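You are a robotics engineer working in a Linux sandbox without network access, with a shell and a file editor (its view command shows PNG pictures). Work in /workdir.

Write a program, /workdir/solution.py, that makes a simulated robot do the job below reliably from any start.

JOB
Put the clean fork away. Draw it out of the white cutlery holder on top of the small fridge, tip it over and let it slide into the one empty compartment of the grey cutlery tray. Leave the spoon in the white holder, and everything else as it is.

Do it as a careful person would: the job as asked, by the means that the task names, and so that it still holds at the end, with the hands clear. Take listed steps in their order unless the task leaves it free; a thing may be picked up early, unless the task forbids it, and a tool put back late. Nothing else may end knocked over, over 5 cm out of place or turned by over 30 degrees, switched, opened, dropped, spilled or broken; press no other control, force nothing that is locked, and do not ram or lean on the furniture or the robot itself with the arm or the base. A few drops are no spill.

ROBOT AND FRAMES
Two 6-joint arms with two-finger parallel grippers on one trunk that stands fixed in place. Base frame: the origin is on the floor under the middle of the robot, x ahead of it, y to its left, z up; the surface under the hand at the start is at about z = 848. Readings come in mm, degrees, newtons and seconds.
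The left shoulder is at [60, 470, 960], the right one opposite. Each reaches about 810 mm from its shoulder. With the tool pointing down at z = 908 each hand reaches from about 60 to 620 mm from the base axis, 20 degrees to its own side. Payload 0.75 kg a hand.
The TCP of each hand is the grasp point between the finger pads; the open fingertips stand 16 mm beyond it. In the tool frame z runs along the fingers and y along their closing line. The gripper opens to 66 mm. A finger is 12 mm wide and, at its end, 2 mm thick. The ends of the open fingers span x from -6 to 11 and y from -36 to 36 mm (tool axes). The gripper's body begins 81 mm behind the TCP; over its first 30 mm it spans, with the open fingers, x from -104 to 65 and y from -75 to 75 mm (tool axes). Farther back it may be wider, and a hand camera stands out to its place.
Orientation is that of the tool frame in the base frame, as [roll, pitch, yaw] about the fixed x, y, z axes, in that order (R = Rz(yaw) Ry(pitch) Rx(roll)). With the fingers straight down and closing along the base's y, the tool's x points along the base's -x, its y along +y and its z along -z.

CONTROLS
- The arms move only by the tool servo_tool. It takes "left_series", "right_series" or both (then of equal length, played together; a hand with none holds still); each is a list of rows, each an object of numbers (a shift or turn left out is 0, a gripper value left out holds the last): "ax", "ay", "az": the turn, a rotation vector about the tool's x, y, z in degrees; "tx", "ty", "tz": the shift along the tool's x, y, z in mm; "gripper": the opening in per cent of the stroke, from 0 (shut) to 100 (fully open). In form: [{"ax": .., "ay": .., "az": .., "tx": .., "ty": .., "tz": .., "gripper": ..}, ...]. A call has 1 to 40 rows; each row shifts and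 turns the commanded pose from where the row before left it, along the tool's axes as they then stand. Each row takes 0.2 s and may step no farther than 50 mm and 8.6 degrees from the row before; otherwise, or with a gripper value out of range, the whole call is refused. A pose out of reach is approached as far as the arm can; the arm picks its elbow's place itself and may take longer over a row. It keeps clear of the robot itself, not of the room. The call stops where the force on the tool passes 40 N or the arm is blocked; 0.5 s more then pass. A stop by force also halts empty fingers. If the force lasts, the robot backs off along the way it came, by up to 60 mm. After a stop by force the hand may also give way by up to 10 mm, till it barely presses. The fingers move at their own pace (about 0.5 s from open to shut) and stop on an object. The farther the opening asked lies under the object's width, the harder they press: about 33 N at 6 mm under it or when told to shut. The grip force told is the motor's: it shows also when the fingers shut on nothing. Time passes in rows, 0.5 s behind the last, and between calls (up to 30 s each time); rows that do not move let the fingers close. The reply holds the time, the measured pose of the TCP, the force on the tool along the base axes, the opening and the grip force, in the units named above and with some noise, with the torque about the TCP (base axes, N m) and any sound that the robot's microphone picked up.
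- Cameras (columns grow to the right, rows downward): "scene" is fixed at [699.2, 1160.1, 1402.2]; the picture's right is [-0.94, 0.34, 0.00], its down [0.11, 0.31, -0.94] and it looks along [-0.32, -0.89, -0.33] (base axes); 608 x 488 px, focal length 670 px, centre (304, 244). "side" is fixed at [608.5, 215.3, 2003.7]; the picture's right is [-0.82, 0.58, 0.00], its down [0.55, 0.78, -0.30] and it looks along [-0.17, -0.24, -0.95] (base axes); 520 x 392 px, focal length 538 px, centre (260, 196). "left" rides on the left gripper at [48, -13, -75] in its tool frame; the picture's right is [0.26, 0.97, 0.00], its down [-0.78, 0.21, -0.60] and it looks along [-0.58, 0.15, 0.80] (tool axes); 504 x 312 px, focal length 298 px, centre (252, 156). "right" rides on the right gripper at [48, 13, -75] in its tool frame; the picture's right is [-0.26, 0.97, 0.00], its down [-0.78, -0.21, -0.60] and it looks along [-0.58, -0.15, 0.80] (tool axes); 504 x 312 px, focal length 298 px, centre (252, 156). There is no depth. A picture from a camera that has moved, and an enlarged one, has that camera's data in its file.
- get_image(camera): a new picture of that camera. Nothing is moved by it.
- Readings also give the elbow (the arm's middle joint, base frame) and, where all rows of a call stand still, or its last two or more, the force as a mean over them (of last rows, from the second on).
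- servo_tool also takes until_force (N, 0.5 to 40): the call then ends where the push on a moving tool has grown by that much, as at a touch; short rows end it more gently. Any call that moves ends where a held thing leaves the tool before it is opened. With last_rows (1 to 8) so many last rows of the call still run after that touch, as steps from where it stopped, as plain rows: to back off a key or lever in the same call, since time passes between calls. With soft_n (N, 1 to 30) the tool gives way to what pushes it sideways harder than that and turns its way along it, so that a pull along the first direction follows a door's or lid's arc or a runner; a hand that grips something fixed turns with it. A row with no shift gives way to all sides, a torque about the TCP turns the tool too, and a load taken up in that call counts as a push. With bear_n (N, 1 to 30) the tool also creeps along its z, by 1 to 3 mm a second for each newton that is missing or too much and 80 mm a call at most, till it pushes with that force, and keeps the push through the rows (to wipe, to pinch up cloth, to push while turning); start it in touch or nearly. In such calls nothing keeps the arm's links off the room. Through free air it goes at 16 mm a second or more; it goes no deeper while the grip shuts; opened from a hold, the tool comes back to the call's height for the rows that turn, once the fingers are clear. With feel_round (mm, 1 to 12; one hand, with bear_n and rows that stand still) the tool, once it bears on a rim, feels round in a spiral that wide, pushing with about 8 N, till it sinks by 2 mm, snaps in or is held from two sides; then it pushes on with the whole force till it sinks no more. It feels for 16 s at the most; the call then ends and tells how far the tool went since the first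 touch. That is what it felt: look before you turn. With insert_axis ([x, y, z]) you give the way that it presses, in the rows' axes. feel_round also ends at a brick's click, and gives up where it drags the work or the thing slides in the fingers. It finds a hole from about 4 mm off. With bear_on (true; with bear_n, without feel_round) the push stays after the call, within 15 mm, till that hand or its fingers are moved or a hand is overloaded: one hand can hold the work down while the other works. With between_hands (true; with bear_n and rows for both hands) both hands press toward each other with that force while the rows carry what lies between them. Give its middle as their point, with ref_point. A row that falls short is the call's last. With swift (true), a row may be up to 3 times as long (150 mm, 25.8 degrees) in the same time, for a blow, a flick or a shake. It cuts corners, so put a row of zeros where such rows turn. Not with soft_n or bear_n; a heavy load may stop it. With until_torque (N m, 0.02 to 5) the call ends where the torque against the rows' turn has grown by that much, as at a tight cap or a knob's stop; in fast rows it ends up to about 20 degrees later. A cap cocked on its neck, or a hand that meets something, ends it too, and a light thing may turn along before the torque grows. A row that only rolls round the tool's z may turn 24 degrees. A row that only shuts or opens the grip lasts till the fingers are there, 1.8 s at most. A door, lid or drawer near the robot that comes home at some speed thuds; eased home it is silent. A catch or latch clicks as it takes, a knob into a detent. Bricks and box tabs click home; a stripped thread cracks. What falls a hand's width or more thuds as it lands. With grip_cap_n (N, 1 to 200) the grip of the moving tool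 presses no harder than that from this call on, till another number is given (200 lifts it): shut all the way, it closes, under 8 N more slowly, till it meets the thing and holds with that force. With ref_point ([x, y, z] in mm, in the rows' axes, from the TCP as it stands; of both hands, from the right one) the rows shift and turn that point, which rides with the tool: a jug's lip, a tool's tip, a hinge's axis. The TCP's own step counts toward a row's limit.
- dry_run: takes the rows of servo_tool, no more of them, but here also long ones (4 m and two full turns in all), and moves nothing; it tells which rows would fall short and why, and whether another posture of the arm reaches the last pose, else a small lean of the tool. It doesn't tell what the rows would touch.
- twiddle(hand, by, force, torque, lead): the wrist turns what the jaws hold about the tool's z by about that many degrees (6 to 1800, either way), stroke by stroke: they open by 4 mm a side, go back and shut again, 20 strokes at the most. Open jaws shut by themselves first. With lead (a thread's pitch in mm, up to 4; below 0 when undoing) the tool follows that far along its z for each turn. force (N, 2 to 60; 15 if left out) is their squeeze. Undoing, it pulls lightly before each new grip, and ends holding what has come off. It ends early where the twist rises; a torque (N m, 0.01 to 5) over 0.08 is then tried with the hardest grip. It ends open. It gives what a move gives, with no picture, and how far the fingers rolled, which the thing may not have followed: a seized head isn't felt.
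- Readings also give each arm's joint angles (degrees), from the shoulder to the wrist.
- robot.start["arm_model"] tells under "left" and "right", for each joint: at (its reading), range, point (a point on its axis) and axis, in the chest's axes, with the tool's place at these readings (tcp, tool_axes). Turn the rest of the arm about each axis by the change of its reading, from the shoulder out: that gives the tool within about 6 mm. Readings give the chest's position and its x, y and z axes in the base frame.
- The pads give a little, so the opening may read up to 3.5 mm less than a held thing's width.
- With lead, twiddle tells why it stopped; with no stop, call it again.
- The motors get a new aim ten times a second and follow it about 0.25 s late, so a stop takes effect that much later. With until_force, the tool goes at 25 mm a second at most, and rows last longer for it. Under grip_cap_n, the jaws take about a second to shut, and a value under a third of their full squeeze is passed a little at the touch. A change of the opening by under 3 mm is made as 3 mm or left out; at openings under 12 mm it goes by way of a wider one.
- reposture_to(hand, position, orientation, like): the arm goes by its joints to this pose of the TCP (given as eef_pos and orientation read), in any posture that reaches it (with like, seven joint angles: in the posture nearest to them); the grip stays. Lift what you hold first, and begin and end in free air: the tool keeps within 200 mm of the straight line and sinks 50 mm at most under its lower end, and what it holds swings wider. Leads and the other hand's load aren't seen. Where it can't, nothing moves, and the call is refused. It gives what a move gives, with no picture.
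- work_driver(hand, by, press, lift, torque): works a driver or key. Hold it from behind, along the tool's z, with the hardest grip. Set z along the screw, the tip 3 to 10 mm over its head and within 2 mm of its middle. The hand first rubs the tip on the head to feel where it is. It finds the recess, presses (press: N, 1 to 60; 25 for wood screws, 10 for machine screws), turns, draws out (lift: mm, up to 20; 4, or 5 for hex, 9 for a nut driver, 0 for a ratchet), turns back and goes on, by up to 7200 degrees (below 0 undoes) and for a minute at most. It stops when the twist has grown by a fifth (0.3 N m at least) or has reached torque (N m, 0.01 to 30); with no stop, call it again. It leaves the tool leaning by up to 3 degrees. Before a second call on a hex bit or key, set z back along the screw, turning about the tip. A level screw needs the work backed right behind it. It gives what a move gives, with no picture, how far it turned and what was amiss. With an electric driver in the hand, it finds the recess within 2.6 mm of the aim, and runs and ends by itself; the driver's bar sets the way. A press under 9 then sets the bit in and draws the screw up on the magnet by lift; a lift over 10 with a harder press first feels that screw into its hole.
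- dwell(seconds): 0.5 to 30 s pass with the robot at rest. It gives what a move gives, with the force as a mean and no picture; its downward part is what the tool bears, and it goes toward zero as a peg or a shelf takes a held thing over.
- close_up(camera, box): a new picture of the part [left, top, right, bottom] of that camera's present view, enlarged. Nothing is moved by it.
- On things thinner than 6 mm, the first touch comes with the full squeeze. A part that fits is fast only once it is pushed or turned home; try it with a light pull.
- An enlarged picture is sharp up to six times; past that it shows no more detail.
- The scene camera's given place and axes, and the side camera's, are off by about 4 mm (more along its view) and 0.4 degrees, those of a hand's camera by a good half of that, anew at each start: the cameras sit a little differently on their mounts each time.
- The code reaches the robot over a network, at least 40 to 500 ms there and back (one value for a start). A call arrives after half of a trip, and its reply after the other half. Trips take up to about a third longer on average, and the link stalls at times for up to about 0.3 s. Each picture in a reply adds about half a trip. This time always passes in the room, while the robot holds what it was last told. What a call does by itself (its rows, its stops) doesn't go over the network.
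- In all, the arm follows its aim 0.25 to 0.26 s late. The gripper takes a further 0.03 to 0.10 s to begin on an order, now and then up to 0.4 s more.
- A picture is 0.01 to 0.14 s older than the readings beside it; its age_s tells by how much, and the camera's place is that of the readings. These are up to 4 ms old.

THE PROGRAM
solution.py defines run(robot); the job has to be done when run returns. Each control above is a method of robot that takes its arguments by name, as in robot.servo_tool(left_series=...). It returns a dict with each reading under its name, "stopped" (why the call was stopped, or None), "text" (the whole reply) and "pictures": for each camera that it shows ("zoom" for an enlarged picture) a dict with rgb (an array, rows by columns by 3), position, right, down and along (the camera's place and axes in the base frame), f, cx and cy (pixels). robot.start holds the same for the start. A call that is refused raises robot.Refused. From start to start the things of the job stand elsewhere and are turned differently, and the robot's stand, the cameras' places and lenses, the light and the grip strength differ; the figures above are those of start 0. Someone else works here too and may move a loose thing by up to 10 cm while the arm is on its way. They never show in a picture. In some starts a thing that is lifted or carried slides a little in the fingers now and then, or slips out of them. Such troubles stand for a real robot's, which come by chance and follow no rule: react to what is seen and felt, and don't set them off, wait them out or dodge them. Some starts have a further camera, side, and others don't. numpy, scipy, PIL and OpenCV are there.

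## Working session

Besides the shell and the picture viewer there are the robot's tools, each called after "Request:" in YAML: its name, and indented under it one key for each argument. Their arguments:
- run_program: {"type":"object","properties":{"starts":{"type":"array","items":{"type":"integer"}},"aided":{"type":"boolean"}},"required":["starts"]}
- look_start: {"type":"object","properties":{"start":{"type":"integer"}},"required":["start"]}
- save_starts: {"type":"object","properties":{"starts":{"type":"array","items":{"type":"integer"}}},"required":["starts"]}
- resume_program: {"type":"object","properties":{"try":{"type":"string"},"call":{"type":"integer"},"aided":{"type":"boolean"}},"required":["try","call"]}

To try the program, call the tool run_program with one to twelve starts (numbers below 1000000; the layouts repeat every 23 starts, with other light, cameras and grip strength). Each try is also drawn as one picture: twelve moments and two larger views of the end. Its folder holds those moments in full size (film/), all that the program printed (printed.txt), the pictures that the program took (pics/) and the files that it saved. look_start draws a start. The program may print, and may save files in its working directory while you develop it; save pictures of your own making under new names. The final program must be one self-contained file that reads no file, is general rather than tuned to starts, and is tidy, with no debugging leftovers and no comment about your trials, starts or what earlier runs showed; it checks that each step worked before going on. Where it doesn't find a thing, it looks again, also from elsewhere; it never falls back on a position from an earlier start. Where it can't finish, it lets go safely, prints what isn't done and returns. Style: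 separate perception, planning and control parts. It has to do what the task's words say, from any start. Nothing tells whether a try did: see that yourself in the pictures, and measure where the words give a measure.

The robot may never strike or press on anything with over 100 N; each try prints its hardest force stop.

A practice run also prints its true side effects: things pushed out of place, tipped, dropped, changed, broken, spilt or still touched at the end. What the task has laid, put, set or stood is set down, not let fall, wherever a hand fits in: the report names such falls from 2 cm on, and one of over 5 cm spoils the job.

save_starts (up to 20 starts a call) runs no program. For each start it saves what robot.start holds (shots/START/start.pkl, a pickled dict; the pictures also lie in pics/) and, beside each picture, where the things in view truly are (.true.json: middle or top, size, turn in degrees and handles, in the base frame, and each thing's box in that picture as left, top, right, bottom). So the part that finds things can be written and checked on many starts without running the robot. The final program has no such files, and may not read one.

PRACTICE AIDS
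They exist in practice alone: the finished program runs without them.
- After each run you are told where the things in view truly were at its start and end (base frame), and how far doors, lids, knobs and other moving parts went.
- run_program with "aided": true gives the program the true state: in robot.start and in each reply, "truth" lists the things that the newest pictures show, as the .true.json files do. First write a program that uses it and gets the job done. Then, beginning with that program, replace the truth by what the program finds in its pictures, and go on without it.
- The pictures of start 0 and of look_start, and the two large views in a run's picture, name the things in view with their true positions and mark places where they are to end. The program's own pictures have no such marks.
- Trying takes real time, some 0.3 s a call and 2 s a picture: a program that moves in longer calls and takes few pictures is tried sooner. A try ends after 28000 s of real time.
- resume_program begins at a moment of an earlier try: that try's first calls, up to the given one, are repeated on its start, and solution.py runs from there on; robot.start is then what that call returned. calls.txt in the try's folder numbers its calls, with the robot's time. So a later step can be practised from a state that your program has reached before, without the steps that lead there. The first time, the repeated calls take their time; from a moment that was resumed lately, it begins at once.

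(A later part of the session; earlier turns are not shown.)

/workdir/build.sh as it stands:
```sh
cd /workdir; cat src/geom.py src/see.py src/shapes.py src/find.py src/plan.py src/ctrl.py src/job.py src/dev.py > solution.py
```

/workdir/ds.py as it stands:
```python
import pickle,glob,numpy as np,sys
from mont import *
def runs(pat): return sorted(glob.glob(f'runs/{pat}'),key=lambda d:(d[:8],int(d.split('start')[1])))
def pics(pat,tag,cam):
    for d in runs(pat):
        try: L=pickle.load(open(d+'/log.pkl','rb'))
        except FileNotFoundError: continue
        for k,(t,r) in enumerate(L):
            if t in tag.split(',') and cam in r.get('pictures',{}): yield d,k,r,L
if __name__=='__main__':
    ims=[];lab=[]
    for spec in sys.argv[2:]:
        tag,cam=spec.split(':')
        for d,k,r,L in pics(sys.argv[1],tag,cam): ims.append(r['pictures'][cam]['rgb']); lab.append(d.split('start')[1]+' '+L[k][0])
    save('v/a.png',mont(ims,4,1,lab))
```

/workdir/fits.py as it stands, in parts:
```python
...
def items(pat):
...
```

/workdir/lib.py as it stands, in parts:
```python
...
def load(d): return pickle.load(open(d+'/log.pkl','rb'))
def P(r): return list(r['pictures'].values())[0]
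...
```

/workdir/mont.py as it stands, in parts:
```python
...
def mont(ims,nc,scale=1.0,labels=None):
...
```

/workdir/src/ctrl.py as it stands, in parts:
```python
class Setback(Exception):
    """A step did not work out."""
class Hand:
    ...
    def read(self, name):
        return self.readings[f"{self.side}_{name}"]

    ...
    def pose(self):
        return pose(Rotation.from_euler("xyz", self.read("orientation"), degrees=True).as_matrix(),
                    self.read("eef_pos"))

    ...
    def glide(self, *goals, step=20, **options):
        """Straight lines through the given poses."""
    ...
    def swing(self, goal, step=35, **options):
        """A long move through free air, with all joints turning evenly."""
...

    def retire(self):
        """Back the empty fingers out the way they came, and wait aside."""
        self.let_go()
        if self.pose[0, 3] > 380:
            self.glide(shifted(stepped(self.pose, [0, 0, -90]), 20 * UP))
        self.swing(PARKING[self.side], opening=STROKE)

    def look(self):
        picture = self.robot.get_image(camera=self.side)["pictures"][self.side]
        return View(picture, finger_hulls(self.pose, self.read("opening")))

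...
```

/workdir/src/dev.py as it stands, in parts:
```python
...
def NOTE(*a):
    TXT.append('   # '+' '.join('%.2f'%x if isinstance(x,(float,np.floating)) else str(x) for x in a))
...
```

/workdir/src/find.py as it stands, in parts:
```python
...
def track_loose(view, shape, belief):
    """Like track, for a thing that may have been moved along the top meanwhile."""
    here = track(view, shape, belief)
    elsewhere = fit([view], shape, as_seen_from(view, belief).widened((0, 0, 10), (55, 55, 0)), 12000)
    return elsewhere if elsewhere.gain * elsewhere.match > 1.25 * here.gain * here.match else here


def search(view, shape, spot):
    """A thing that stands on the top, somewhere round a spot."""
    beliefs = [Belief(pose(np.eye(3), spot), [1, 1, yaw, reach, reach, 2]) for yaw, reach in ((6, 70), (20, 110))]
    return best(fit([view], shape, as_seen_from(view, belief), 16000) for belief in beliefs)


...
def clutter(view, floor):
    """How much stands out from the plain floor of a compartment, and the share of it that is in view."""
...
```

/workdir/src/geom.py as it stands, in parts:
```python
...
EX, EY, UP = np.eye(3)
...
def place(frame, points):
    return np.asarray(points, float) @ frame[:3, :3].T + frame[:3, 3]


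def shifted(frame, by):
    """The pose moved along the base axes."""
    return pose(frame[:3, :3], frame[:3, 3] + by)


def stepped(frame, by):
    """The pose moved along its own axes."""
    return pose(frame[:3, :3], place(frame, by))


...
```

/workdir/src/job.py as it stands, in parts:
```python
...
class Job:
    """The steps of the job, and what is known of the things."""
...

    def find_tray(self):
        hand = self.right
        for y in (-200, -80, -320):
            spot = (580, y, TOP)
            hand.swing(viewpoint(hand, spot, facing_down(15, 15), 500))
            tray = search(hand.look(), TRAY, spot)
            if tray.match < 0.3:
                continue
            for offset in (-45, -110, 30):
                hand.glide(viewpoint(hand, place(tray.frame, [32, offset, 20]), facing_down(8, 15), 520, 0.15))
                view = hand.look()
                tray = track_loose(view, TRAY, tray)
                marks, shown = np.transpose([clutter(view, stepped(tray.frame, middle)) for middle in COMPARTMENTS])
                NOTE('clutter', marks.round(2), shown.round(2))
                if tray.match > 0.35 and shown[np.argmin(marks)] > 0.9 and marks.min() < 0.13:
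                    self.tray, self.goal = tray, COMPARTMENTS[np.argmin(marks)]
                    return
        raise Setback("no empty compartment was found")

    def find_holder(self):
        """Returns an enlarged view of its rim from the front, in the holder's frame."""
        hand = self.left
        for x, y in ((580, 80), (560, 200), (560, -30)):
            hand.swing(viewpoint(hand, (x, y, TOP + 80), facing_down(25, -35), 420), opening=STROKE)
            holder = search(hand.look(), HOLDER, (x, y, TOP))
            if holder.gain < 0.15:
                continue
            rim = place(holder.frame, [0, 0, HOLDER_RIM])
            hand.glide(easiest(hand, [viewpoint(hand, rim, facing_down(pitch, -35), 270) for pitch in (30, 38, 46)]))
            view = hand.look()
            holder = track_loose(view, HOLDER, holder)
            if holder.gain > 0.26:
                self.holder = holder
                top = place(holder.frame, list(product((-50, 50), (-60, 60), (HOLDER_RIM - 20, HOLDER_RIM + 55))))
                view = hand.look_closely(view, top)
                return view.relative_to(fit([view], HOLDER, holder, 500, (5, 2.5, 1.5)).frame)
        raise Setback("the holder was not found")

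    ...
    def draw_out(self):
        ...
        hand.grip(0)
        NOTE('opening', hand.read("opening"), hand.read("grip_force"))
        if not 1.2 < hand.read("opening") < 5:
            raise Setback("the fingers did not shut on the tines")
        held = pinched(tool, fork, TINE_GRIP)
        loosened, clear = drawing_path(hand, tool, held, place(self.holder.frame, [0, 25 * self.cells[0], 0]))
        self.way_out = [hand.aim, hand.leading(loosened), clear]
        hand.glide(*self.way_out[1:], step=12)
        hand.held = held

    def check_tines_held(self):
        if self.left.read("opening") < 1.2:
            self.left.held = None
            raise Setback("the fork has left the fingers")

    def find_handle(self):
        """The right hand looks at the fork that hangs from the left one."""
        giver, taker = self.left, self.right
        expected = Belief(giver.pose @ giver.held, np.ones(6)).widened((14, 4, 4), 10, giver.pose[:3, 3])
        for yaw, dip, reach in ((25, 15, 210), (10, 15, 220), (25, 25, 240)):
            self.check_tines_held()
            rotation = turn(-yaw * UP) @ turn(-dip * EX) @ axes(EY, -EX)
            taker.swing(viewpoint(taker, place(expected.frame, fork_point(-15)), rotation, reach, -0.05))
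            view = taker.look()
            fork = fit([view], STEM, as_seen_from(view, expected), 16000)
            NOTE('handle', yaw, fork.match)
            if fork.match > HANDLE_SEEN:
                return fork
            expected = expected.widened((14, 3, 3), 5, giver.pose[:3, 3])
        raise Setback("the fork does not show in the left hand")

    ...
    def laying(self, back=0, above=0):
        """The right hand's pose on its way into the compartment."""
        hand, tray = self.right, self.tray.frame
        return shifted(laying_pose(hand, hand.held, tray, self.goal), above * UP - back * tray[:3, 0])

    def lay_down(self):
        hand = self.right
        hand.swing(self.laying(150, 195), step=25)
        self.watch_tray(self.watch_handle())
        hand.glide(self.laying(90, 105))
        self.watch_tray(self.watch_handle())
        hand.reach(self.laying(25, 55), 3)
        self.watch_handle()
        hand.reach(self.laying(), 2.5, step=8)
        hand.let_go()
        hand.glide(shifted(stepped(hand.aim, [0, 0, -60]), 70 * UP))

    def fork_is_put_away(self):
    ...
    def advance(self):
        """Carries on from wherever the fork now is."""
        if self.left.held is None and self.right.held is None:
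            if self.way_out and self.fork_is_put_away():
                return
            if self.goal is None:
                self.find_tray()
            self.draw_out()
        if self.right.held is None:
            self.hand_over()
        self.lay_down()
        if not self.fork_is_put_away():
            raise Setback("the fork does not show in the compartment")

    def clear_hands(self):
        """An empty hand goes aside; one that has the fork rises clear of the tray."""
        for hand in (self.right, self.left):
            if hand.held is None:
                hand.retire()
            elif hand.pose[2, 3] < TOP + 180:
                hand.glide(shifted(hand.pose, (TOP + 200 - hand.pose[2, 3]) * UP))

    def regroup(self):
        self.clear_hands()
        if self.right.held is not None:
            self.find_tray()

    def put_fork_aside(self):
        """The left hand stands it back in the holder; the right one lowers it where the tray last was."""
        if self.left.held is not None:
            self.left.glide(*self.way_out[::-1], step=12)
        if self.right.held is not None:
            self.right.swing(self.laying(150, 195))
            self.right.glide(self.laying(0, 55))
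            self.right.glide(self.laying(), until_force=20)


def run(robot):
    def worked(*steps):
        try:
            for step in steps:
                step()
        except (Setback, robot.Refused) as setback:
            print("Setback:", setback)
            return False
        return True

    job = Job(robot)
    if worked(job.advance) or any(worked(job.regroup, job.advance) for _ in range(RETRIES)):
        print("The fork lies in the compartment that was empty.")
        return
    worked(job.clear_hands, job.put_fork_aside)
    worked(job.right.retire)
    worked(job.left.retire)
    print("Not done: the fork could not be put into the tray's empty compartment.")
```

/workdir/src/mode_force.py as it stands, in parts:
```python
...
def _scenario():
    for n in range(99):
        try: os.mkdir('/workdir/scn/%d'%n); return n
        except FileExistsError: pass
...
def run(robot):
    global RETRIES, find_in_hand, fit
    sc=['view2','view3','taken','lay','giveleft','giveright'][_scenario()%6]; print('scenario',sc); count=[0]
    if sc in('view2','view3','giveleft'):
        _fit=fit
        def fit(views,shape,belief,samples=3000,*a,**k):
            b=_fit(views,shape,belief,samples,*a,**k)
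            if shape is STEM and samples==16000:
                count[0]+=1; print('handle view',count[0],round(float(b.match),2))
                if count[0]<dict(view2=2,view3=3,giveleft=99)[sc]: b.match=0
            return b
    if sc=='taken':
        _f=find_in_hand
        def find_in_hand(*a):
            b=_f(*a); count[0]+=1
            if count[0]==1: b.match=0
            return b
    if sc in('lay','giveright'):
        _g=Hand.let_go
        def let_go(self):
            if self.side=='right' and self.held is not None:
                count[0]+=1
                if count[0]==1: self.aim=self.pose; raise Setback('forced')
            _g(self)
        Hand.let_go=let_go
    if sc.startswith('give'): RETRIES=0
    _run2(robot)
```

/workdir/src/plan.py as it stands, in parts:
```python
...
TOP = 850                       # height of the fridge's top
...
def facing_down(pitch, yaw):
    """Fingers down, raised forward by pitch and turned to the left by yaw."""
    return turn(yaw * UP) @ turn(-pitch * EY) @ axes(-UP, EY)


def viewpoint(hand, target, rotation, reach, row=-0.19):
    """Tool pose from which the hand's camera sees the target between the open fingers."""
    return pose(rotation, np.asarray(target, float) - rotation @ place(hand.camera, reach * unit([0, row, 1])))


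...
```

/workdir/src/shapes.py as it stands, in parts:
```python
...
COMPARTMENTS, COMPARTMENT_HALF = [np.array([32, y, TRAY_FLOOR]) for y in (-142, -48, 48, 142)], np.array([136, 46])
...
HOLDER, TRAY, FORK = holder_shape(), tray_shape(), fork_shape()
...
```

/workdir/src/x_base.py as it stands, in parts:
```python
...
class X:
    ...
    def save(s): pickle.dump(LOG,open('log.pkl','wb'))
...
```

View /workdir/v/a.png

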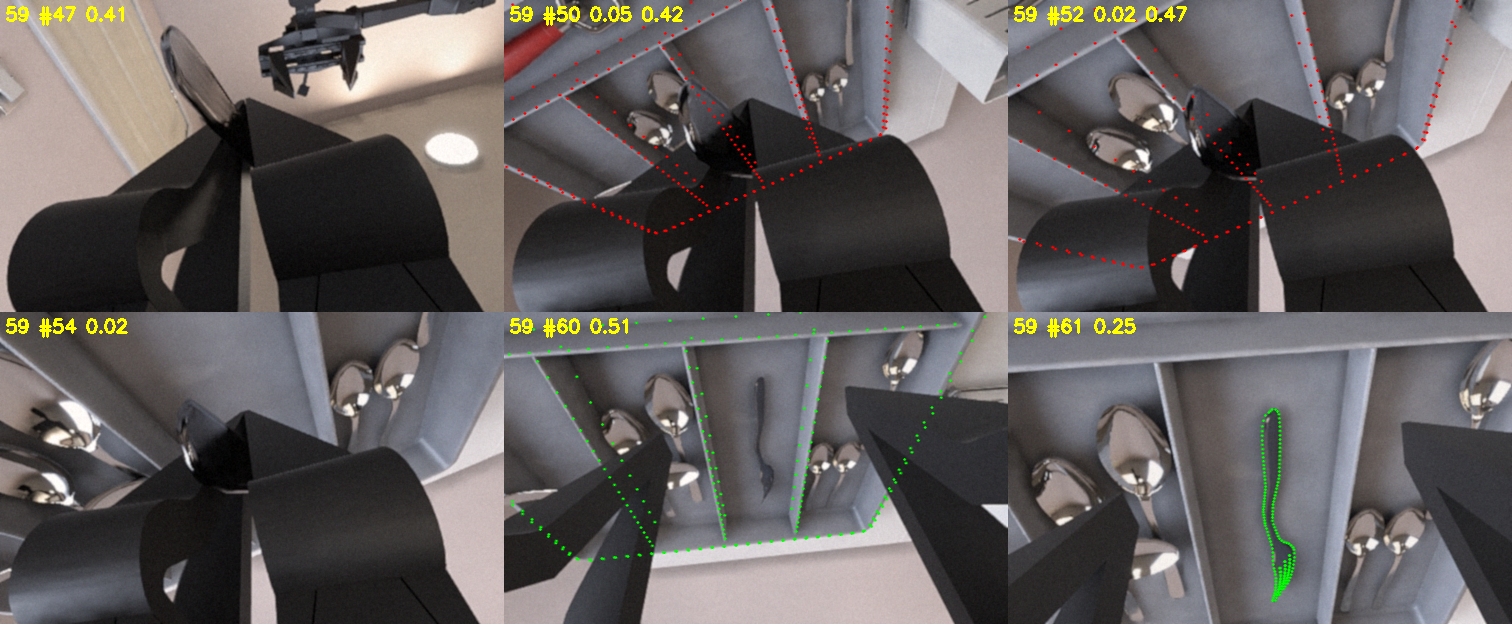

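View /workdir/runs/020_start96/film.png

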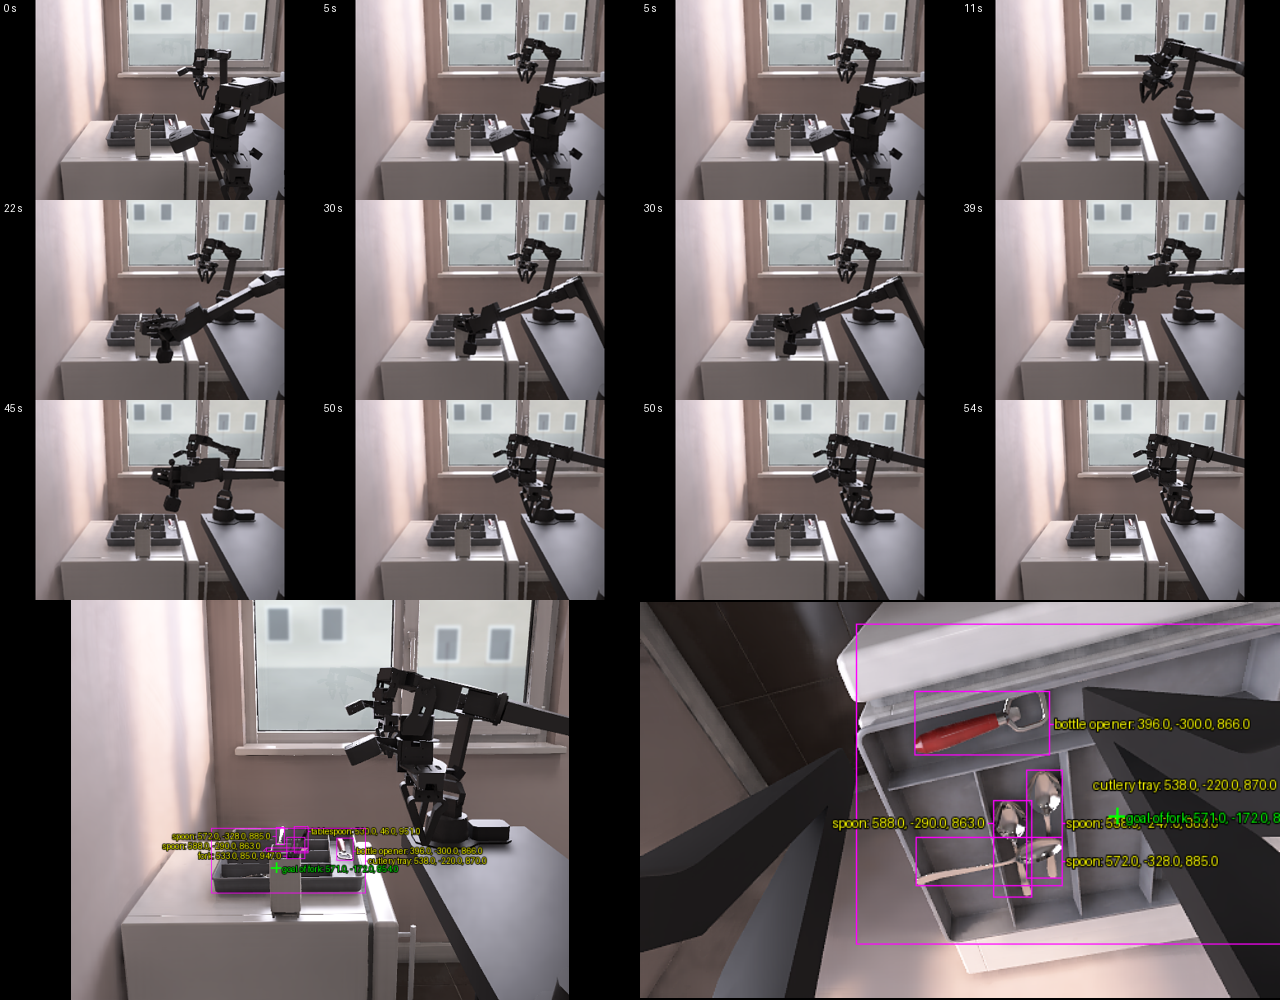

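```bash
cd /workdir; python3 - <<'E'
from fits import *
from PIL import Image
ims=[];lab=[]
for f in('07_39s','08_45s'):
    a=np.array(Image.open(f'runs/020_start96/film/{f}.png').convert('RGB')); H,W=a.shape[:2]; print(W,H)
    ims.append(cv2.resize(a[int(.35*H):int(.85*H),int(.3*W):int(.7*W)],(500,500),interpolation=cv2.INTER_CUBIC)); lab.append(f)
d,tag,r,fits=[x for x in items('020_start96') if x[1].startswith('watch_holder')][-1]; p=P(r)
im=cv2.resize(np.ascontiguousarray(p['rgb'][20:230,150:360]),(500,500),interpolation=cv2.INTER_CUBIC); ims.append((255*(im/255.)**.7).astype(np.uint8)); lab.append('before grip')
save('v/a.png',mont(ims,3,1,lab))
L=load('runs/020_start96')
for t,r in L:
    if t not in('fit','start') and r['n'] in(19,20,21,22,23): print(r['n'],[l for l in r['text'].split('\n') if l.startswith('left_open') or l.startswith('left_grip') or ':' not in l or 'sound' in l][:6])
E
```

```text
640 400
640 400
19 ['left_opening: 2.6', 'left_grip_force: 23.6']
20 ['left_opening: 0.0', 'left_grip_force: 17.5']
21 ['left_opening: 0.0', 'left_grip_force: 17.5']
22 ['left_opening: 0.0', 'left_grip_force: 17.3']
23 ['left_opening: 20.0', 'left_grip_force: 0.1']
```

View /workdir/v/a.png

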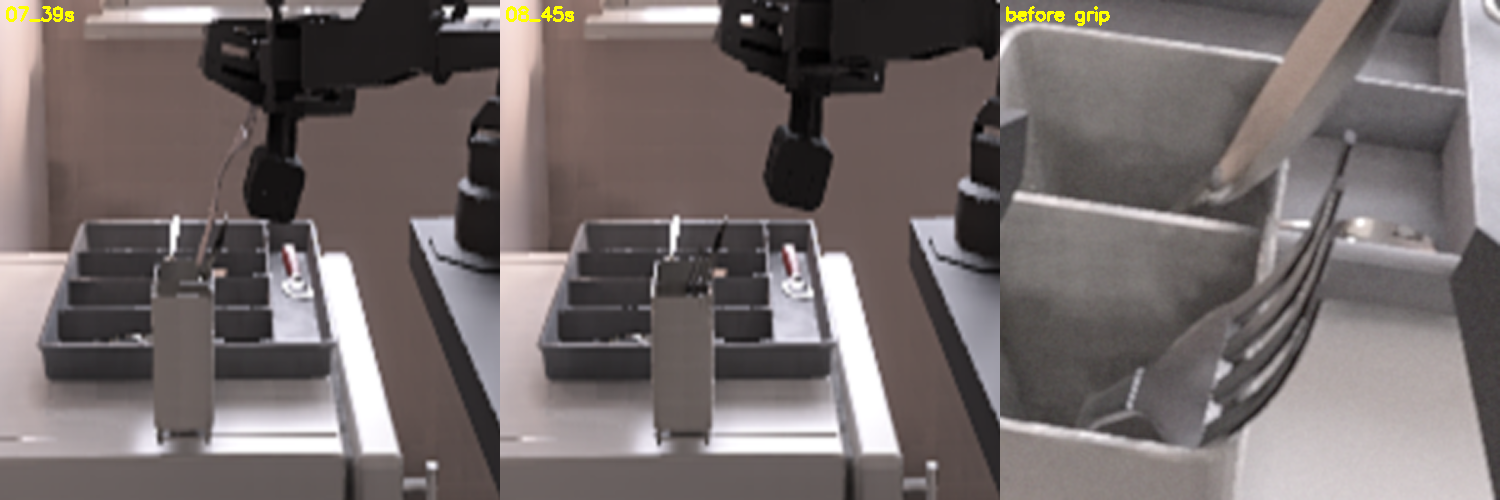

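```bash
cd /workdir; python3 - <<'E'
from fits import *
for pat in('012*','013*','014*','020*'):
  for d in runs(pat):
    L=[(t,r) for t,r in load(d) if t not in('fit','start') and 'left_opening' in r]
    k=[i for i,(t,r) in enumerate(L) if r['left_opening']<6]
    if not k: continue
    i=k[0]; o=[r['left_opening'] for t,r in L[i:k[-1]+1]]
    dr=[r for t,r in L[i:] if t.startswith('draw_out')]
    print(d[5:].ljust(16),'grip',L[i][1]['left_grip_force'],'z %d->%d'%(dr[0]['left_eef_pos'][2],dr[-1]['left_eef_pos'][2]),[x for j,x in enumerate(o) if j==0 or x!=o[j-1]])
E
```

```text
012_start40      grip 20.1 z 1003->1092 [3.0, 0.0]
012_start41      grip 29.1 z 997->1181 [2.9, 2.6, 2.9]
012_start42      grip 26.9 z 1005->1184 [2.7]
012_start43      grip 29.0 z 1008->1191 [2.3, 2.6]
012_start44      grip 33.2 z 1001->1177 [2.9]
012_start45      grip 33.2 z 1002->1178 [2.8]
012_start46      grip 22.7 z 1020->1198 [3.0]
012_start47      grip 32.9 z 1012->1191 [2.7, 3.5]
012_start48      grip 32.8 z 998->1175 [2.8]
012_start49      grip 32.4 z 993->1167 [2.9, 2.6]
012_start50      grip 23.8 z 1005->1181 [3.0, 2.9]
012_start51      grip 21.8 z 1017->1190 [2.8, 2.4]
013_start40      grip 19.5 z 1000->1178 [3.2, 3.0]
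013_start44      grip 33.3 z 1004->1180 [2.9, 2.5]
013_start52      grip 29.9 z 1014->1191 [2.8]
013_start53      grip 24.1 z 998->1174 [3.1, 2.7]
013_start54      grip 32.1 z 1007->1188 [2.9, 2.8]
013_start55      grip 32.9 z 1001->1176 [2.5]
013_start56      grip 27.0 z 1016->1194 [2.7]
013_start57      grip 29.6 z 996->1166 [2.7]
013_start58      grip 23.8 z 993->1171 [3.1, 2.7, 3.1]
013_start59      grip 24.4 z 1001->1178 [3.1, 2.9]
013_start60      grip 32.2 z 1009->1190 [2.8]
014_start47      grip 32.9 z 1014->1180 [2.2, 2.4]
014_start100203  grip 32.9 z 1012->1179 [2.8]
014_start200417  grip 26.3 z 997->1166 [3.0, 2.8]
014_start300529  grip 32.6 z 995->1153 [2.9, 2.6, 2.9]
014_start400638  grip 33.0 z 1019->1187 [2.7]
014_start500741  grip 33.0 z 1010->1172 [2.7]
014_start600852  grip 32.5 z 1021->1185 [2.7]
014_start700963  grip 33.7 z 1011->1177 [2.8]
020_start93      grip 33.0 z 1018->1185 [2.7]
020_start94      grip 22.8 z 994->1164 [2.9, 2.5, 2.3]
020_start95      grip 32.6 z 993->1160 [2.9]
020_start96      grip 23.6 z 1005->1169 [2.6, 0.0]
020_start97      grip 27.0 z 1015->1181 [2.9]
020_start98      grip 25.0 z 1016->1182 [2.9]
```

```bash
cd /workdir; sed -n '/^53 /,/^62 /p' runs/020_start97/trace.txt | cut -c1-150; cat t35.py; python3 t35.py '014*'; grep -h -i "thud\|sound" runs/018*/trace.txt | head -3 | cut -c1-200; python3 - <<'E'
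from fits import *
for d in('runs/018_start80','runs/018_start77','runs/020_start96'):
    for t,r in load(d):
        if t not in('fit','start'):
            for l in r['text'].split('\n'):
                if any(w in l.lower() for w in('thud','micro','clatter','click','hear')): print(d,r['n'],l[:150])
E
```

```text
53 T75 lay_down:853 right [ 592 -158  933] op 1.1 F [-24 -13  -5]
54 watch_handle:827 get_image [('fork', [636, -160, 922], 2, 104), ('y tray', [645, -220, 870], 90, 0), ('holder', [646, 62, 917], 91, 0)]
      fit STEM m 0.35 g 0.07 d [ 1  0 -1] r [ 0  0 -2]
   # inhand 0.35 [-41.   1.  19.] [-0.91  0.1   0.41] 1.10
55 T78 lay_down:855 right [ 607 -158  886] op 1.1 F [-1  0  6]
56 T78 lay_down:855 right [ 607 -160  881] op 1.1 F [5 4 6]
57 T79 lay_down:855 right [ 605 -161  875] op 1.1 F [10  5  7]
58 T80 lay_down:855 right [ 606 -161  875] op 1.1 F [19 10  7]
59 T81 lay_down:855 right [ 605 -161  875] op 1.1 F [6 3 1]
60 T82 lay_down:856 right [ 604 -158  877] op 19.8 F [8 5 2]
61 T84 lay_down:857 right [ 583 -171  981] op 20.1 F [-3 -1 -9]
62 T86 fork_is_put_away:861 right [ 509 -180 1012] op 65.9 F [20 14  4]
from lib import *
from ds import runs
import sys
for d in runs(sys.argv[1]):
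    L=[(t,r) for t,r in load(d) if t not in('fit','start')]
    z=[(tr(r,'fork'),r['readings']['right_eef_pos'][2]) for t,r in L if t.startswith('lay_down') and r.get('pictures')]
    e=[tr(r,'fork') for t,r in L if t.startswith('fork_is_put') and r.get('pictures')]
    if z and e and z[-1][0] and e[-1]: print(d[-3:],'release',z[-1][0]['centre'],z[-1][0]['tilt'],z[-1][1],'end',e[-1]['centre'],e[-1]['tilt'])
t47 release [552.0, -107.0, 880.0] 102 879.6 end [550.0, -108.0, 861.0] 125
203 release [556.0, -112.0, 869.0] 105 871.6 end [554.0, -113.0, 861.0] 125
417 release [577.0, -116.0, 874.0] 105 879.0 end [575.0, -117.0, 861.0] 125
529 release [633.0, -214.0, 879.0] 103 880.0 end [631.0, -215.0, 861.0] 125
638 release [555.0, -107.0, 873.0] 105 879.5 end [554.0, -108.0, 861.0] 125
741 release [650.0, -109.0, 872.0] 118 879.3 end [648.0, -108.0, 861.0] 125
852 release [565.0, -108.0, 877.0] 103 874.8 end [562.0, -109.0, 861.0] 125
963 release [565.0, -112.0, 869.0] 103 871.8 end [564.0, -114.0, 861.0] 125
  !! emulated in row 5: the held thing left the tool ['heard: thud, thud']
  !! emulated in row 3: the held thing left the tool ['heard: thud']
  !! emulated in row 3: the held thing left the tool ['heard: thud']
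runs/018_start80 21 heard: thud
```

```bash
cd /workdir; python3 - <<'E'
s=open('src/job.py').read()
a=s.index("    def find_tray(self):"); b=s.index("    def find_holder(self):")
s=s[:a]+'''    def find_tray(self):
        hand = self.right
        for y in (-200, -80, -320):
            spot = (580, y, TOP)
            hand.swing(viewpoint(hand, spot, facing_down(15, 15), 500))
            tray = search(hand.look(), TRAY, spot)
            if tray.match > 0.3:
                self.tray = tray
                return
        raise Setback("the tray was not found")

    def choose_compartment(self):
        hand = self.right
        for offset in (-45, -110, 30):
            hand.glide(viewpoint(hand, place(self.tray.frame, [32, offset, 20]), facing_down(8, 15), 520, 0.15))
            view = hand.look()
            self.tray = track_loose(view, TRAY, self.tray)
            marks, shown = np.transpose([clutter(view, stepped(self.tray.frame, middle)) for middle in COMPARTMENTS])
            NOTE('clutter', marks.round(2), shown.round(2))
            if self.tray.match > 0.35 and shown[np.argmin(marks)] > 0.9 and marks.min() < 0.13:
                self.goal = COMPARTMENTS[np.argmin(marks)]
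                return
        raise Setback("no empty compartment was found")

'''+s[b:]
s=s.replace('''        hand.held = held

    def check_tines_held(self):
        if self.left.read("opening") < 1.2:
            self.left.held = None
            raise Setback("the fork has left the fingers")
''','''        hand.held = held
        if self.tines_slipped():
            raise Setback("the fork has slipped in the fingers")

    def tines_slipped(self):
        """The tines thin out to their tips, so the fingers close further as the fork slides down."""
        return self.left.read("opening") < 1.2

    def stand_back(self):
        """Lowers the fork into its cell again; less far if it hangs lower or may have fallen back in."""
        grasp, loosened, clear = self.way_out
        self.left.glide(clear, loosened, shifted(grasp, (42 if self.tines_slipped() else 3) * UP), step=12)
        self.left.let_go()
''')
s=s.replace("            self.check_tines_held()\n","").replace("        self.check_tines_held()\n","")
s=s.replace('''        hand.let_go()
        hand.glide(shifted(stepped(hand.aim, [0, 0, -60]), 70 * UP))
''','''        hand.let_go()
        hand.rise()
''')
s=s.replace('''                self.find_tray()
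            self.draw_out()''','''                self.find_tray()
                self.choose_compartment()
            self.draw_out()''')
a=s.index("    def clear_hands(self):"); b=s.index("def run(robot)")
s=s[:a]+'''    def clear_hands(self):
        """An empty hand goes aside; a hand that has a sure hold of the fork keeps it."""
        if self.right.held is None:
            self.right.retire()
        elif self.right.pose[2, 3] < TOP + 120:
            self.right.rise()
        if self.left.held is not None and self.tines_slipped():
            self.stand_back()
        if self.left.held is None:
            self.left.retire()

    def regroup(self):
        self.clear_hands()
        if self.right.held is not None:
            self.find_tray()

    def put_fork_aside(self):
        """The left hand stands it back in the holder; the right one lowers it where the tray last was."""
        if self.left.held is not None:
            self.stand_back()
        if self.right.held is not None:
            self.right.swing(self.laying(150, 195))
            self.right.glide(self.laying(25, 55))
            self.right.glide(self.laying(), until_force=20)


'''+s[b:]
s=s.replace("    worked(job.clear_hands, job.put_fork_aside)\n    worked(job.right.retire)\n    worked(job.left.retire)\n","    for step in (job.clear_hands, job.put_fork_aside, job.right.retire, job.left.retire):\n        worked(step)\n")
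open('src/job.py','w').write(s)
s=open('src/ctrl.py').read()
s=s.replace('''    def retire(self):''','''    def rise(self):
        self.glide(shifted(stepped(self.aim, [0, 0, -60]), 70 * UP))

    def retire(self):''')
open('src/ctrl.py','w').write(s)
s=open('src/mode_force.py').read()
s=s.replace("['view2','view3','taken','lay','giveleft','giveright'][_scenario()%6]","['none','slid','lay','giveleft','giveright','slid'][_scenario()%6]")
s=s.replace("    if sc.startswith('give')",'''    if sc=='slid':
        _s=Job.tines_slipped
        def ts(self):
            count[0]+=1; return count[0]<=3 or _s(self)
        Job.tines_slipped=ts
    if sc.startswith('give')''')
open('src/mode_force.py','w').write(s)
E
rm -rf scn/*; sh build.sh; python3 -c "import solution"
```

```text
(no output)
```

Request:
run_program:
  starts: [96]
  aided: true

```text
start 96: the program ran to its end; ended at 96 s after 52 calls; force stops 0; side effects: none; picture: runs/021_start96/film.png
truly, at the start (base frame, mm): fork middle [532.0, 86.0, 947.0], turned 160.0 degrees; cutlery tray top [571.0, -172.0, 854.0], turned 90.0 degrees; tablespoon middle [530.0, 45.0, 951.0], turned -175.0 degrees; teaspoon middle [512.0, -51.0, 861.0], turned 180.0 degrees; bottle opener middle [396.0, -300.0, 866.0], turned 94.0 degrees; cutlery tray middle [538.0, -220.0, 870.0], turned 90.0 degrees; cutlery holder middle [538.0, 60.0, 917.0], turned 90.0 degrees; spoon middle [558.0, -247.0, 863.0], turned 179.0 degrees; teaspoon middle [628.0, -102.0, 861.0], turned -180.0 degrees; spoon middle [588.0, -290.0, 863.0], turned -179.0 degrees; teaspoon middle [630.0, -72.0, 861.0], turned -180.0 degrees; spoon middle [572.0, -328.0, 885.0], turned 89.0 degrees
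truly, at the end (base frame, mm): fork middle [564.0, -169.0, 861.0], turned 0.0 degrees; cutlery tray top [571.0, -172.0, 854.0], turned 90.0 degrees; tablespoon middle [529.0, 45.0, 951.0], turned -175.0 degrees; bottle opener middle [396.0, -300.0, 866.0], turned 94.0 degrees; cutlery tray middle [538.0, -220.0, 870.0], turned 90.0 degrees; spoon middle [558.0, -247.0, 863.0], turned 179.0 degrees; teaspoon middle [512.0, -51.0, 861.0], turned 180.0 degrees; spoon middle [588.0, -290.0, 863.0], turned -179.0 degrees; spoon middle [572.0, -328.0, 885.0], turned 89.0 degrees; teaspoon middle [628.0, -102.0, 861.0], turned -180.0 degrees; teaspoon middle [630.0, -72.0, 861.0], turned -180.0 degrees; cutlery holder middle [537.0, 61.0, 917.0], turned 90.0 degrees
The fork lies in the compartment that was empty.
```

```bash
cd /workdir; grep -v "  fit" runs/021_start96/trace.txt | sed -n '12,30p' | cut -c1-170; echo; grep -v "  fit" runs/020_start96/trace.txt | sed -n '10,13p' | cut -c1-170
```

```text
11 watch_holder:741 get_image [('fork', [532, 86, 947], 160, 66), ('holder', [538, 60, 917], 90, 0), ('y tray', [538, -220, 870], 90, 0)]
12 T27 draw_out:760 left [ 500  135 1019] op 66.0 F [-16   5   0]
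13 T28 draw_out:760 left [ 500  132 1024] op 66.0 F [-15   5   0]
14 watch_holder:741 get_image [('fork', [532, 86, 947], 160, 66), ('holder', [538, 60, 917], 90, 0), ('y tray', [538, -220, 870], 90, 0)]
   # standing 0.22 [-6. 25. 96.] [-0.41  0.15  0.9 ] [ 0.91 -0.03  0.42]
15 T32 draw_out:769 left [ 504   90 1003] op 66.0 F [-16   8   0]
16 watch_holder:741 get_image [('fork', [532, 86, 947], 160, 66), ('holder', [538, 60, 917], 90, 0), ('y tray', [538, -220, 870], 90, 0)]
17 T34 draw_out:769 left [ 506   89 1005] op 66.0 F [-16   7   1]
18 watch_holder:741 get_image [('fork', [532, 86, 947], 160, 66), ('holder', [538, 60, 917], 90, 0), ('y tray', [538, -220, 870], 90, 0)]
19 T37 draw_out:774 left [ 507   89 1005] op 2.9 F [-15   6   0]
   # opening 2.90 24.10
20 T41 draw_out:781 left [ 461  100 1170] op 2.6 F [ 1  1 -9]
21 T43 hand_over:813 left [ 480    0 1184] op 2.6 F [-16  12  -6]
22 T44 hand_over:814 left [ 480   -2 1194] op 2.6 F [-18  12  -6]
23 T49 find_handle:802 right [ 439 -123 1096] op 66.0 F [2 1 6]
24 find_handle:803 get_image [('fork', [501, -22, 1134], 127, 80), ('y tray', [538, -220, 870], 90, 0), ('holder', [537, 61, 917], 90, 0)]
   # handle 25 0.51
25 T53 hand_over:817 right [ 500 -111 1060] op 66.0 F [-21  -6  -1]
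26 T54 hand_over:817 right [ 500 -111 1066] op 66.0 F [-22  -6   0]

9 find_holder:727 close_up [('fork', [532, 86, 947], 160, 66), ('holder', [538, 60, 917], 90, 0), ('y tray', [538, -220, 870], 90, 0)]
10 T22 draw_out:749 left [ 496  225 1052] op 66.0 F [ 2 -1  6]
11 watch_holder:733 get_image [('fork', [532, 86, 947], 160, 66), ('holder', [538, 60, 917], 90, 0), ('y tray', [538, -220, 870], 90, 0)]
12 T25 draw_out:752 left [ 500  137 1021] op 66.0 F [-16   5   0]
```

```bash
cd /workdir; sed -i "s/\['none','slid','lay','giveleft','giveright','slid'\]\[_scenario()%6\]/['slid','lay','giveleft','giveright','slid'][_scenario()%5]/" src/mode_force.py; rm -rf scn/*; sh build.sh; cat src/mode_force.py >> solution.py; python3 -c "import solution"
```

```text
(no output)
```

Request:
run_program:
  starts: [99,100,101,102,103]
  aided: true

```text
start 99: the program ran to its end; ended at 141 s after 87 calls; force stops 0; side effects: none; picture: runs/022_start99/film.png
truly, at the start (base frame, mm): fork middle [606.0, 174.0, 941.0], turned 153.0 degrees; cutlery tray top [643.0, -91.0, 854.0], turned 90.0 degrees; tablespoon middle [603.0, 136.0, 948.0], turned 173.0 degrees; bottle opener middle [468.0, -219.0, 866.0], turned 94.0 degrees; cutlery holder middle [610.0, 146.0, 914.0], turned 90.0 degrees; teaspoon middle [584.0, 30.0, 861.0], turned -180.0 degrees; spoon middle [630.0, -166.0, 863.0], turned 179.0 degrees; cutlery tray middle [610.0, -139.0, 870.0], turned 90.0 degrees; spoon middle [660.0, -209.0, 863.0], turned -179.0 degrees; spoon middle [644.0, -247.0, 885.0], turned 89.0 degrees
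truly, at the end (base frame, mm): fork middle [611.0, -91.0, 861.0], turned 6.0 degrees; cutlery tray top [643.0, -91.0, 854.0], turned 90.0 degrees; tablespoon middle [602.0, 137.0, 948.0], turned 171.0 degrees; bottle opener middle [468.0, -219.0, 866.0], turned 94.0 degrees; spoon middle [630.0, -166.0, 863.0], turned 179.0 degrees; cutlery tray middle [610.0, -139.0, 870.0], turned 90.0 degrees; teaspoon middle [584.0, 30.0, 861.0], turned -180.0 degrees; spoon middle [660.0, -209.0, 863.0], turned -179.0 degrees; spoon middle [644.0, -247.0, 885.0], turned 89.0 degrees; teaspoon middle [700.0, -21.0, 861.0], turned -180.0 degrees; teaspoon middle [702.0, 9.0, 861.0], turned -180.0 degrees; cutlery holder middle [610.0, 147.0, 914.0], turned 89.0 degrees
scenario slid
Setback: the fork has slipped in the fingers
The fork lies in the compartment that was empty.

start 100: the program ran to its end; ended at 77 s after 38 calls; force stops 0; side effects: none; picture: runs/022_start100/film.png
truly, at the start (base frame, mm): fork middle [639.0, 136.0, 947.0], turned 160.0 degrees; cutlery tray top [678.0, -122.0, 854.0], turned 90.0 degrees; tablespoon middle [637.0, 95.0, 951.0], turned -175.0 degrees; bottle opener middle [503.0, -250.0, 866.0], turned 94.0 degrees; teaspoon middle [619.0, -1.0, 861.0], turned 180.0 degrees; spoon middle [665.0, -197.0, 863.0], turned 179.0 degrees; cutlery tray middle [645.0, -170.0, 870.0], turned 90.0 degrees
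truly, at the end (base frame, mm): fork middle [641.0, 134.0, 946.0], turned 157.0 degrees; cutlery tray top [678.0, -122.0, 854.0], turned 90.0 degrees; tablespoon middle [636.0, 96.0, 951.0], turned -177.0 degrees; bottle opener middle [503.0, -250.0, 866.0], turned 94.0 degrees
truly, parts that move: light switch rocker turns from -7 (shut) to 7 (open) degrees: 7 at the start, 7 to 7 on the way, 7 at the end
scenario giveleft
handle view 1 0.47
handle view 2 0.37
handle view 3 0.45
Setback: the fork does not show in the left hand
Not done: the fork could not be put into the tray's empty compartment.

start 101: the program ran to its end; ended at 109 s after 70 calls; force stops 0; side effects: none; picture: runs/022_start101/film.png
truly, at the start (base frame, mm): fork middle [574.0, 86.0, 947.0], turned 160.0 degrees; cutlery tray top [613.0, -172.0, 854.0], turned 90.0 degrees; tablespoon middle [572.0, 45.0, 951.0], turned -175.0 degrees; teaspoon middle [554.0, -51.0, 861.0], turned -180.0 degrees; bottle opener middle [438.0, -300.0, 866.0], turned 94.0 degrees; cutlery holder middle [580.0, 60.0, 917.0], turned 90.0 degrees; cutlery tray middle [580.0, -220.0, 870.0], turned 90.0 degrees; spoon middle [600.0, -247.0, 863.0], turned 179.0 degrees; spoon middle [630.0, -290.0, 863.0], turned -179.0 degrees; teaspoon middle [670.0, -102.0, 861.0], turned -180.0 degrees; teaspoon middle [672.0, -72.0, 861.0], turned -180.0 degrees; spoon middle [614.0, -328.0, 885.0], turned 89.0 degrees
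truly, at the end (base frame, mm): fork middle [603.0, -168.0, 861.0], turned 2.0 degrees; cutlery tray top [613.0, -172.0, 854.0], turned 90.0 degrees; tablespoon middle [572.0, 46.0, 951.0], turned -176.0 degrees; bottle opener middle [438.0, -300.0, 866.0], turned 94.0 degrees; spoon middle [600.0, -247.0, 863.0], turned 179.0 degrees; cutlery tray middle [580.0, -220.0, 870.0], turned 90.0 degrees; spoon middle [630.0, -290.0, 863.0], turned -179.0 degrees; spoon middle [614.0, -328.0, 885.0], turned 89.0 degrees; teaspoon middle [554.0, -51.0, 861.0], turned -180.0 degrees
truly, parts that move: light switch rocker turns from -7 (shut) to 7 (open) degrees: 7 at the start, 7 to 7 on the way, 7 at the end
scenario giveright
Setback: forced
Not done: the fork could not be put into the tray's empty compartment.

start 102: the program ran to its end; ended at 114 s after 79 calls; force stops 0; side effects: none; picture: runs/022_start102/film.png
truly, at the start (base frame, mm): fork middle [604.0, 43.0, 947.0], turned 160.0 degrees; cutlery tray top [643.0, -215.0, 854.0], turned 90.0 degrees; tablespoon middle [602.0, 2.0, 951.0], turned -175.0 degrees; bottle opener middle [468.0, -343.0, 866.0], turned 94.0 degrees; teaspoon middle [584.0, -94.0, 861.0], turned -180.0 degrees; cutlery holder middle [610.0, 17.0, 917.0], turned 90.0 degrees; spoon middle [630.0, -290.0, 863.0], turned 179.0 degrees; cutlery tray middle [610.0, -263.0, 870.0], turned 90.0 degrees; spoon middle [660.0, -333.0, 863.0], turned -179.0 degrees; spoon middle [644.0, -371.0, 885.0], turned 89.0 degrees
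truly, at the end (base frame, mm): fork middle [642.0, -208.0, 861.0], turned -1.0 degrees; cutlery tray top [643.0, -215.0, 854.0], turned 90.0 degrees; tablespoon middle [600.0, 4.0, 951.0], turned -176.0 degrees; bottle opener middle [468.0, -343.0, 866.0], turned 94.0 degrees; cutlery tray middle [610.0, -263.0, 870.0], turned 90.0 degrees; spoon middle [630.0, -290.0, 863.0], turned 179.0 degrees; teaspoon middle [584.0, -94.0, 861.0], turned -180.0 degrees; spoon middle [660.0, -333.0, 863.0], turned -179.0 degrees; spoon middle [644.0, -371.0, 885.0], turned 89.0 degrees; teaspoon middle [700.0, -145.0, 861.0], turned -180.0 degrees; teaspoon middle [702.0, -115.0, 861.0], turned -180.0 degrees; cutlery holder middle [608.0, 19.0, 917.0], turned 89.0 degrees
scenario lay
Setback: forced
The fork lies in the compartment that was empty.

start 103: the program ran to its end; ended at 141 s after 93 calls; force stops 0; side effects: none; picture: runs/022_start103/film.png
truly, at the start (base frame, mm): fork middle [601.0, 36.0, 947.0], turned 160.0 degrees; cutlery tray top [640.0, -222.0, 854.0], turned 90.0 degrees; tablespoon middle [599.0, -5.0, 951.0], turned -175.0 degrees; bottle opener middle [465.0, -350.0, 866.0], turned 94.0 degrees; teaspoon middle [581.0, -101.0, 861.0], turned 180.0 degrees; spoon middle [627.0, -297.0, 863.0], turned 179.0 degrees; cutlery tray middle [607.0, -270.0, 870.0], turned 90.0 degrees; cutlery holder middle [607.0, 10.0, 917.0], turned 90.0 degrees; spoon middle [657.0, -340.0, 863.0], turned -179.0 degrees
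truly, at the end (base frame, mm): fork middle [635.0, -212.0, 861.0], turned 1.0 degrees; cutlery tray top [640.0, -222.0, 854.0], turned 90.0 degrees; tablespoon middle [600.0, -5.0, 951.0], turned -173.0 degrees; bottle opener middle [465.0, -350.0, 866.0], turned 94.0 degrees; cutlery tray middle [607.0, -270.0, 870.0], turned 90.0 degrees; spoon middle [627.0, -297.0, 863.0], turned 179.0 degrees; teaspoon middle [581.0, -101.0, 861.0], turned 180.0 degrees; spoon middle [657.0, -340.0, 863.0], turned -179.0 degrees; spoon middle [641.0, -378.0, 885.0], turned 89.0 degrees; teaspoon middle [697.0, -152.0, 861.0], turned -180.0 degrees; teaspoon middle [699.0, -122.0, 861.0], turned -180.0 degrees; cutlery holder middle [608.0, 11.0, 917.0], turned 90.0 degrees
scenario slid
Setback: the fork has slipped in the fingers
The fork lies in the compartment that was empty.
```

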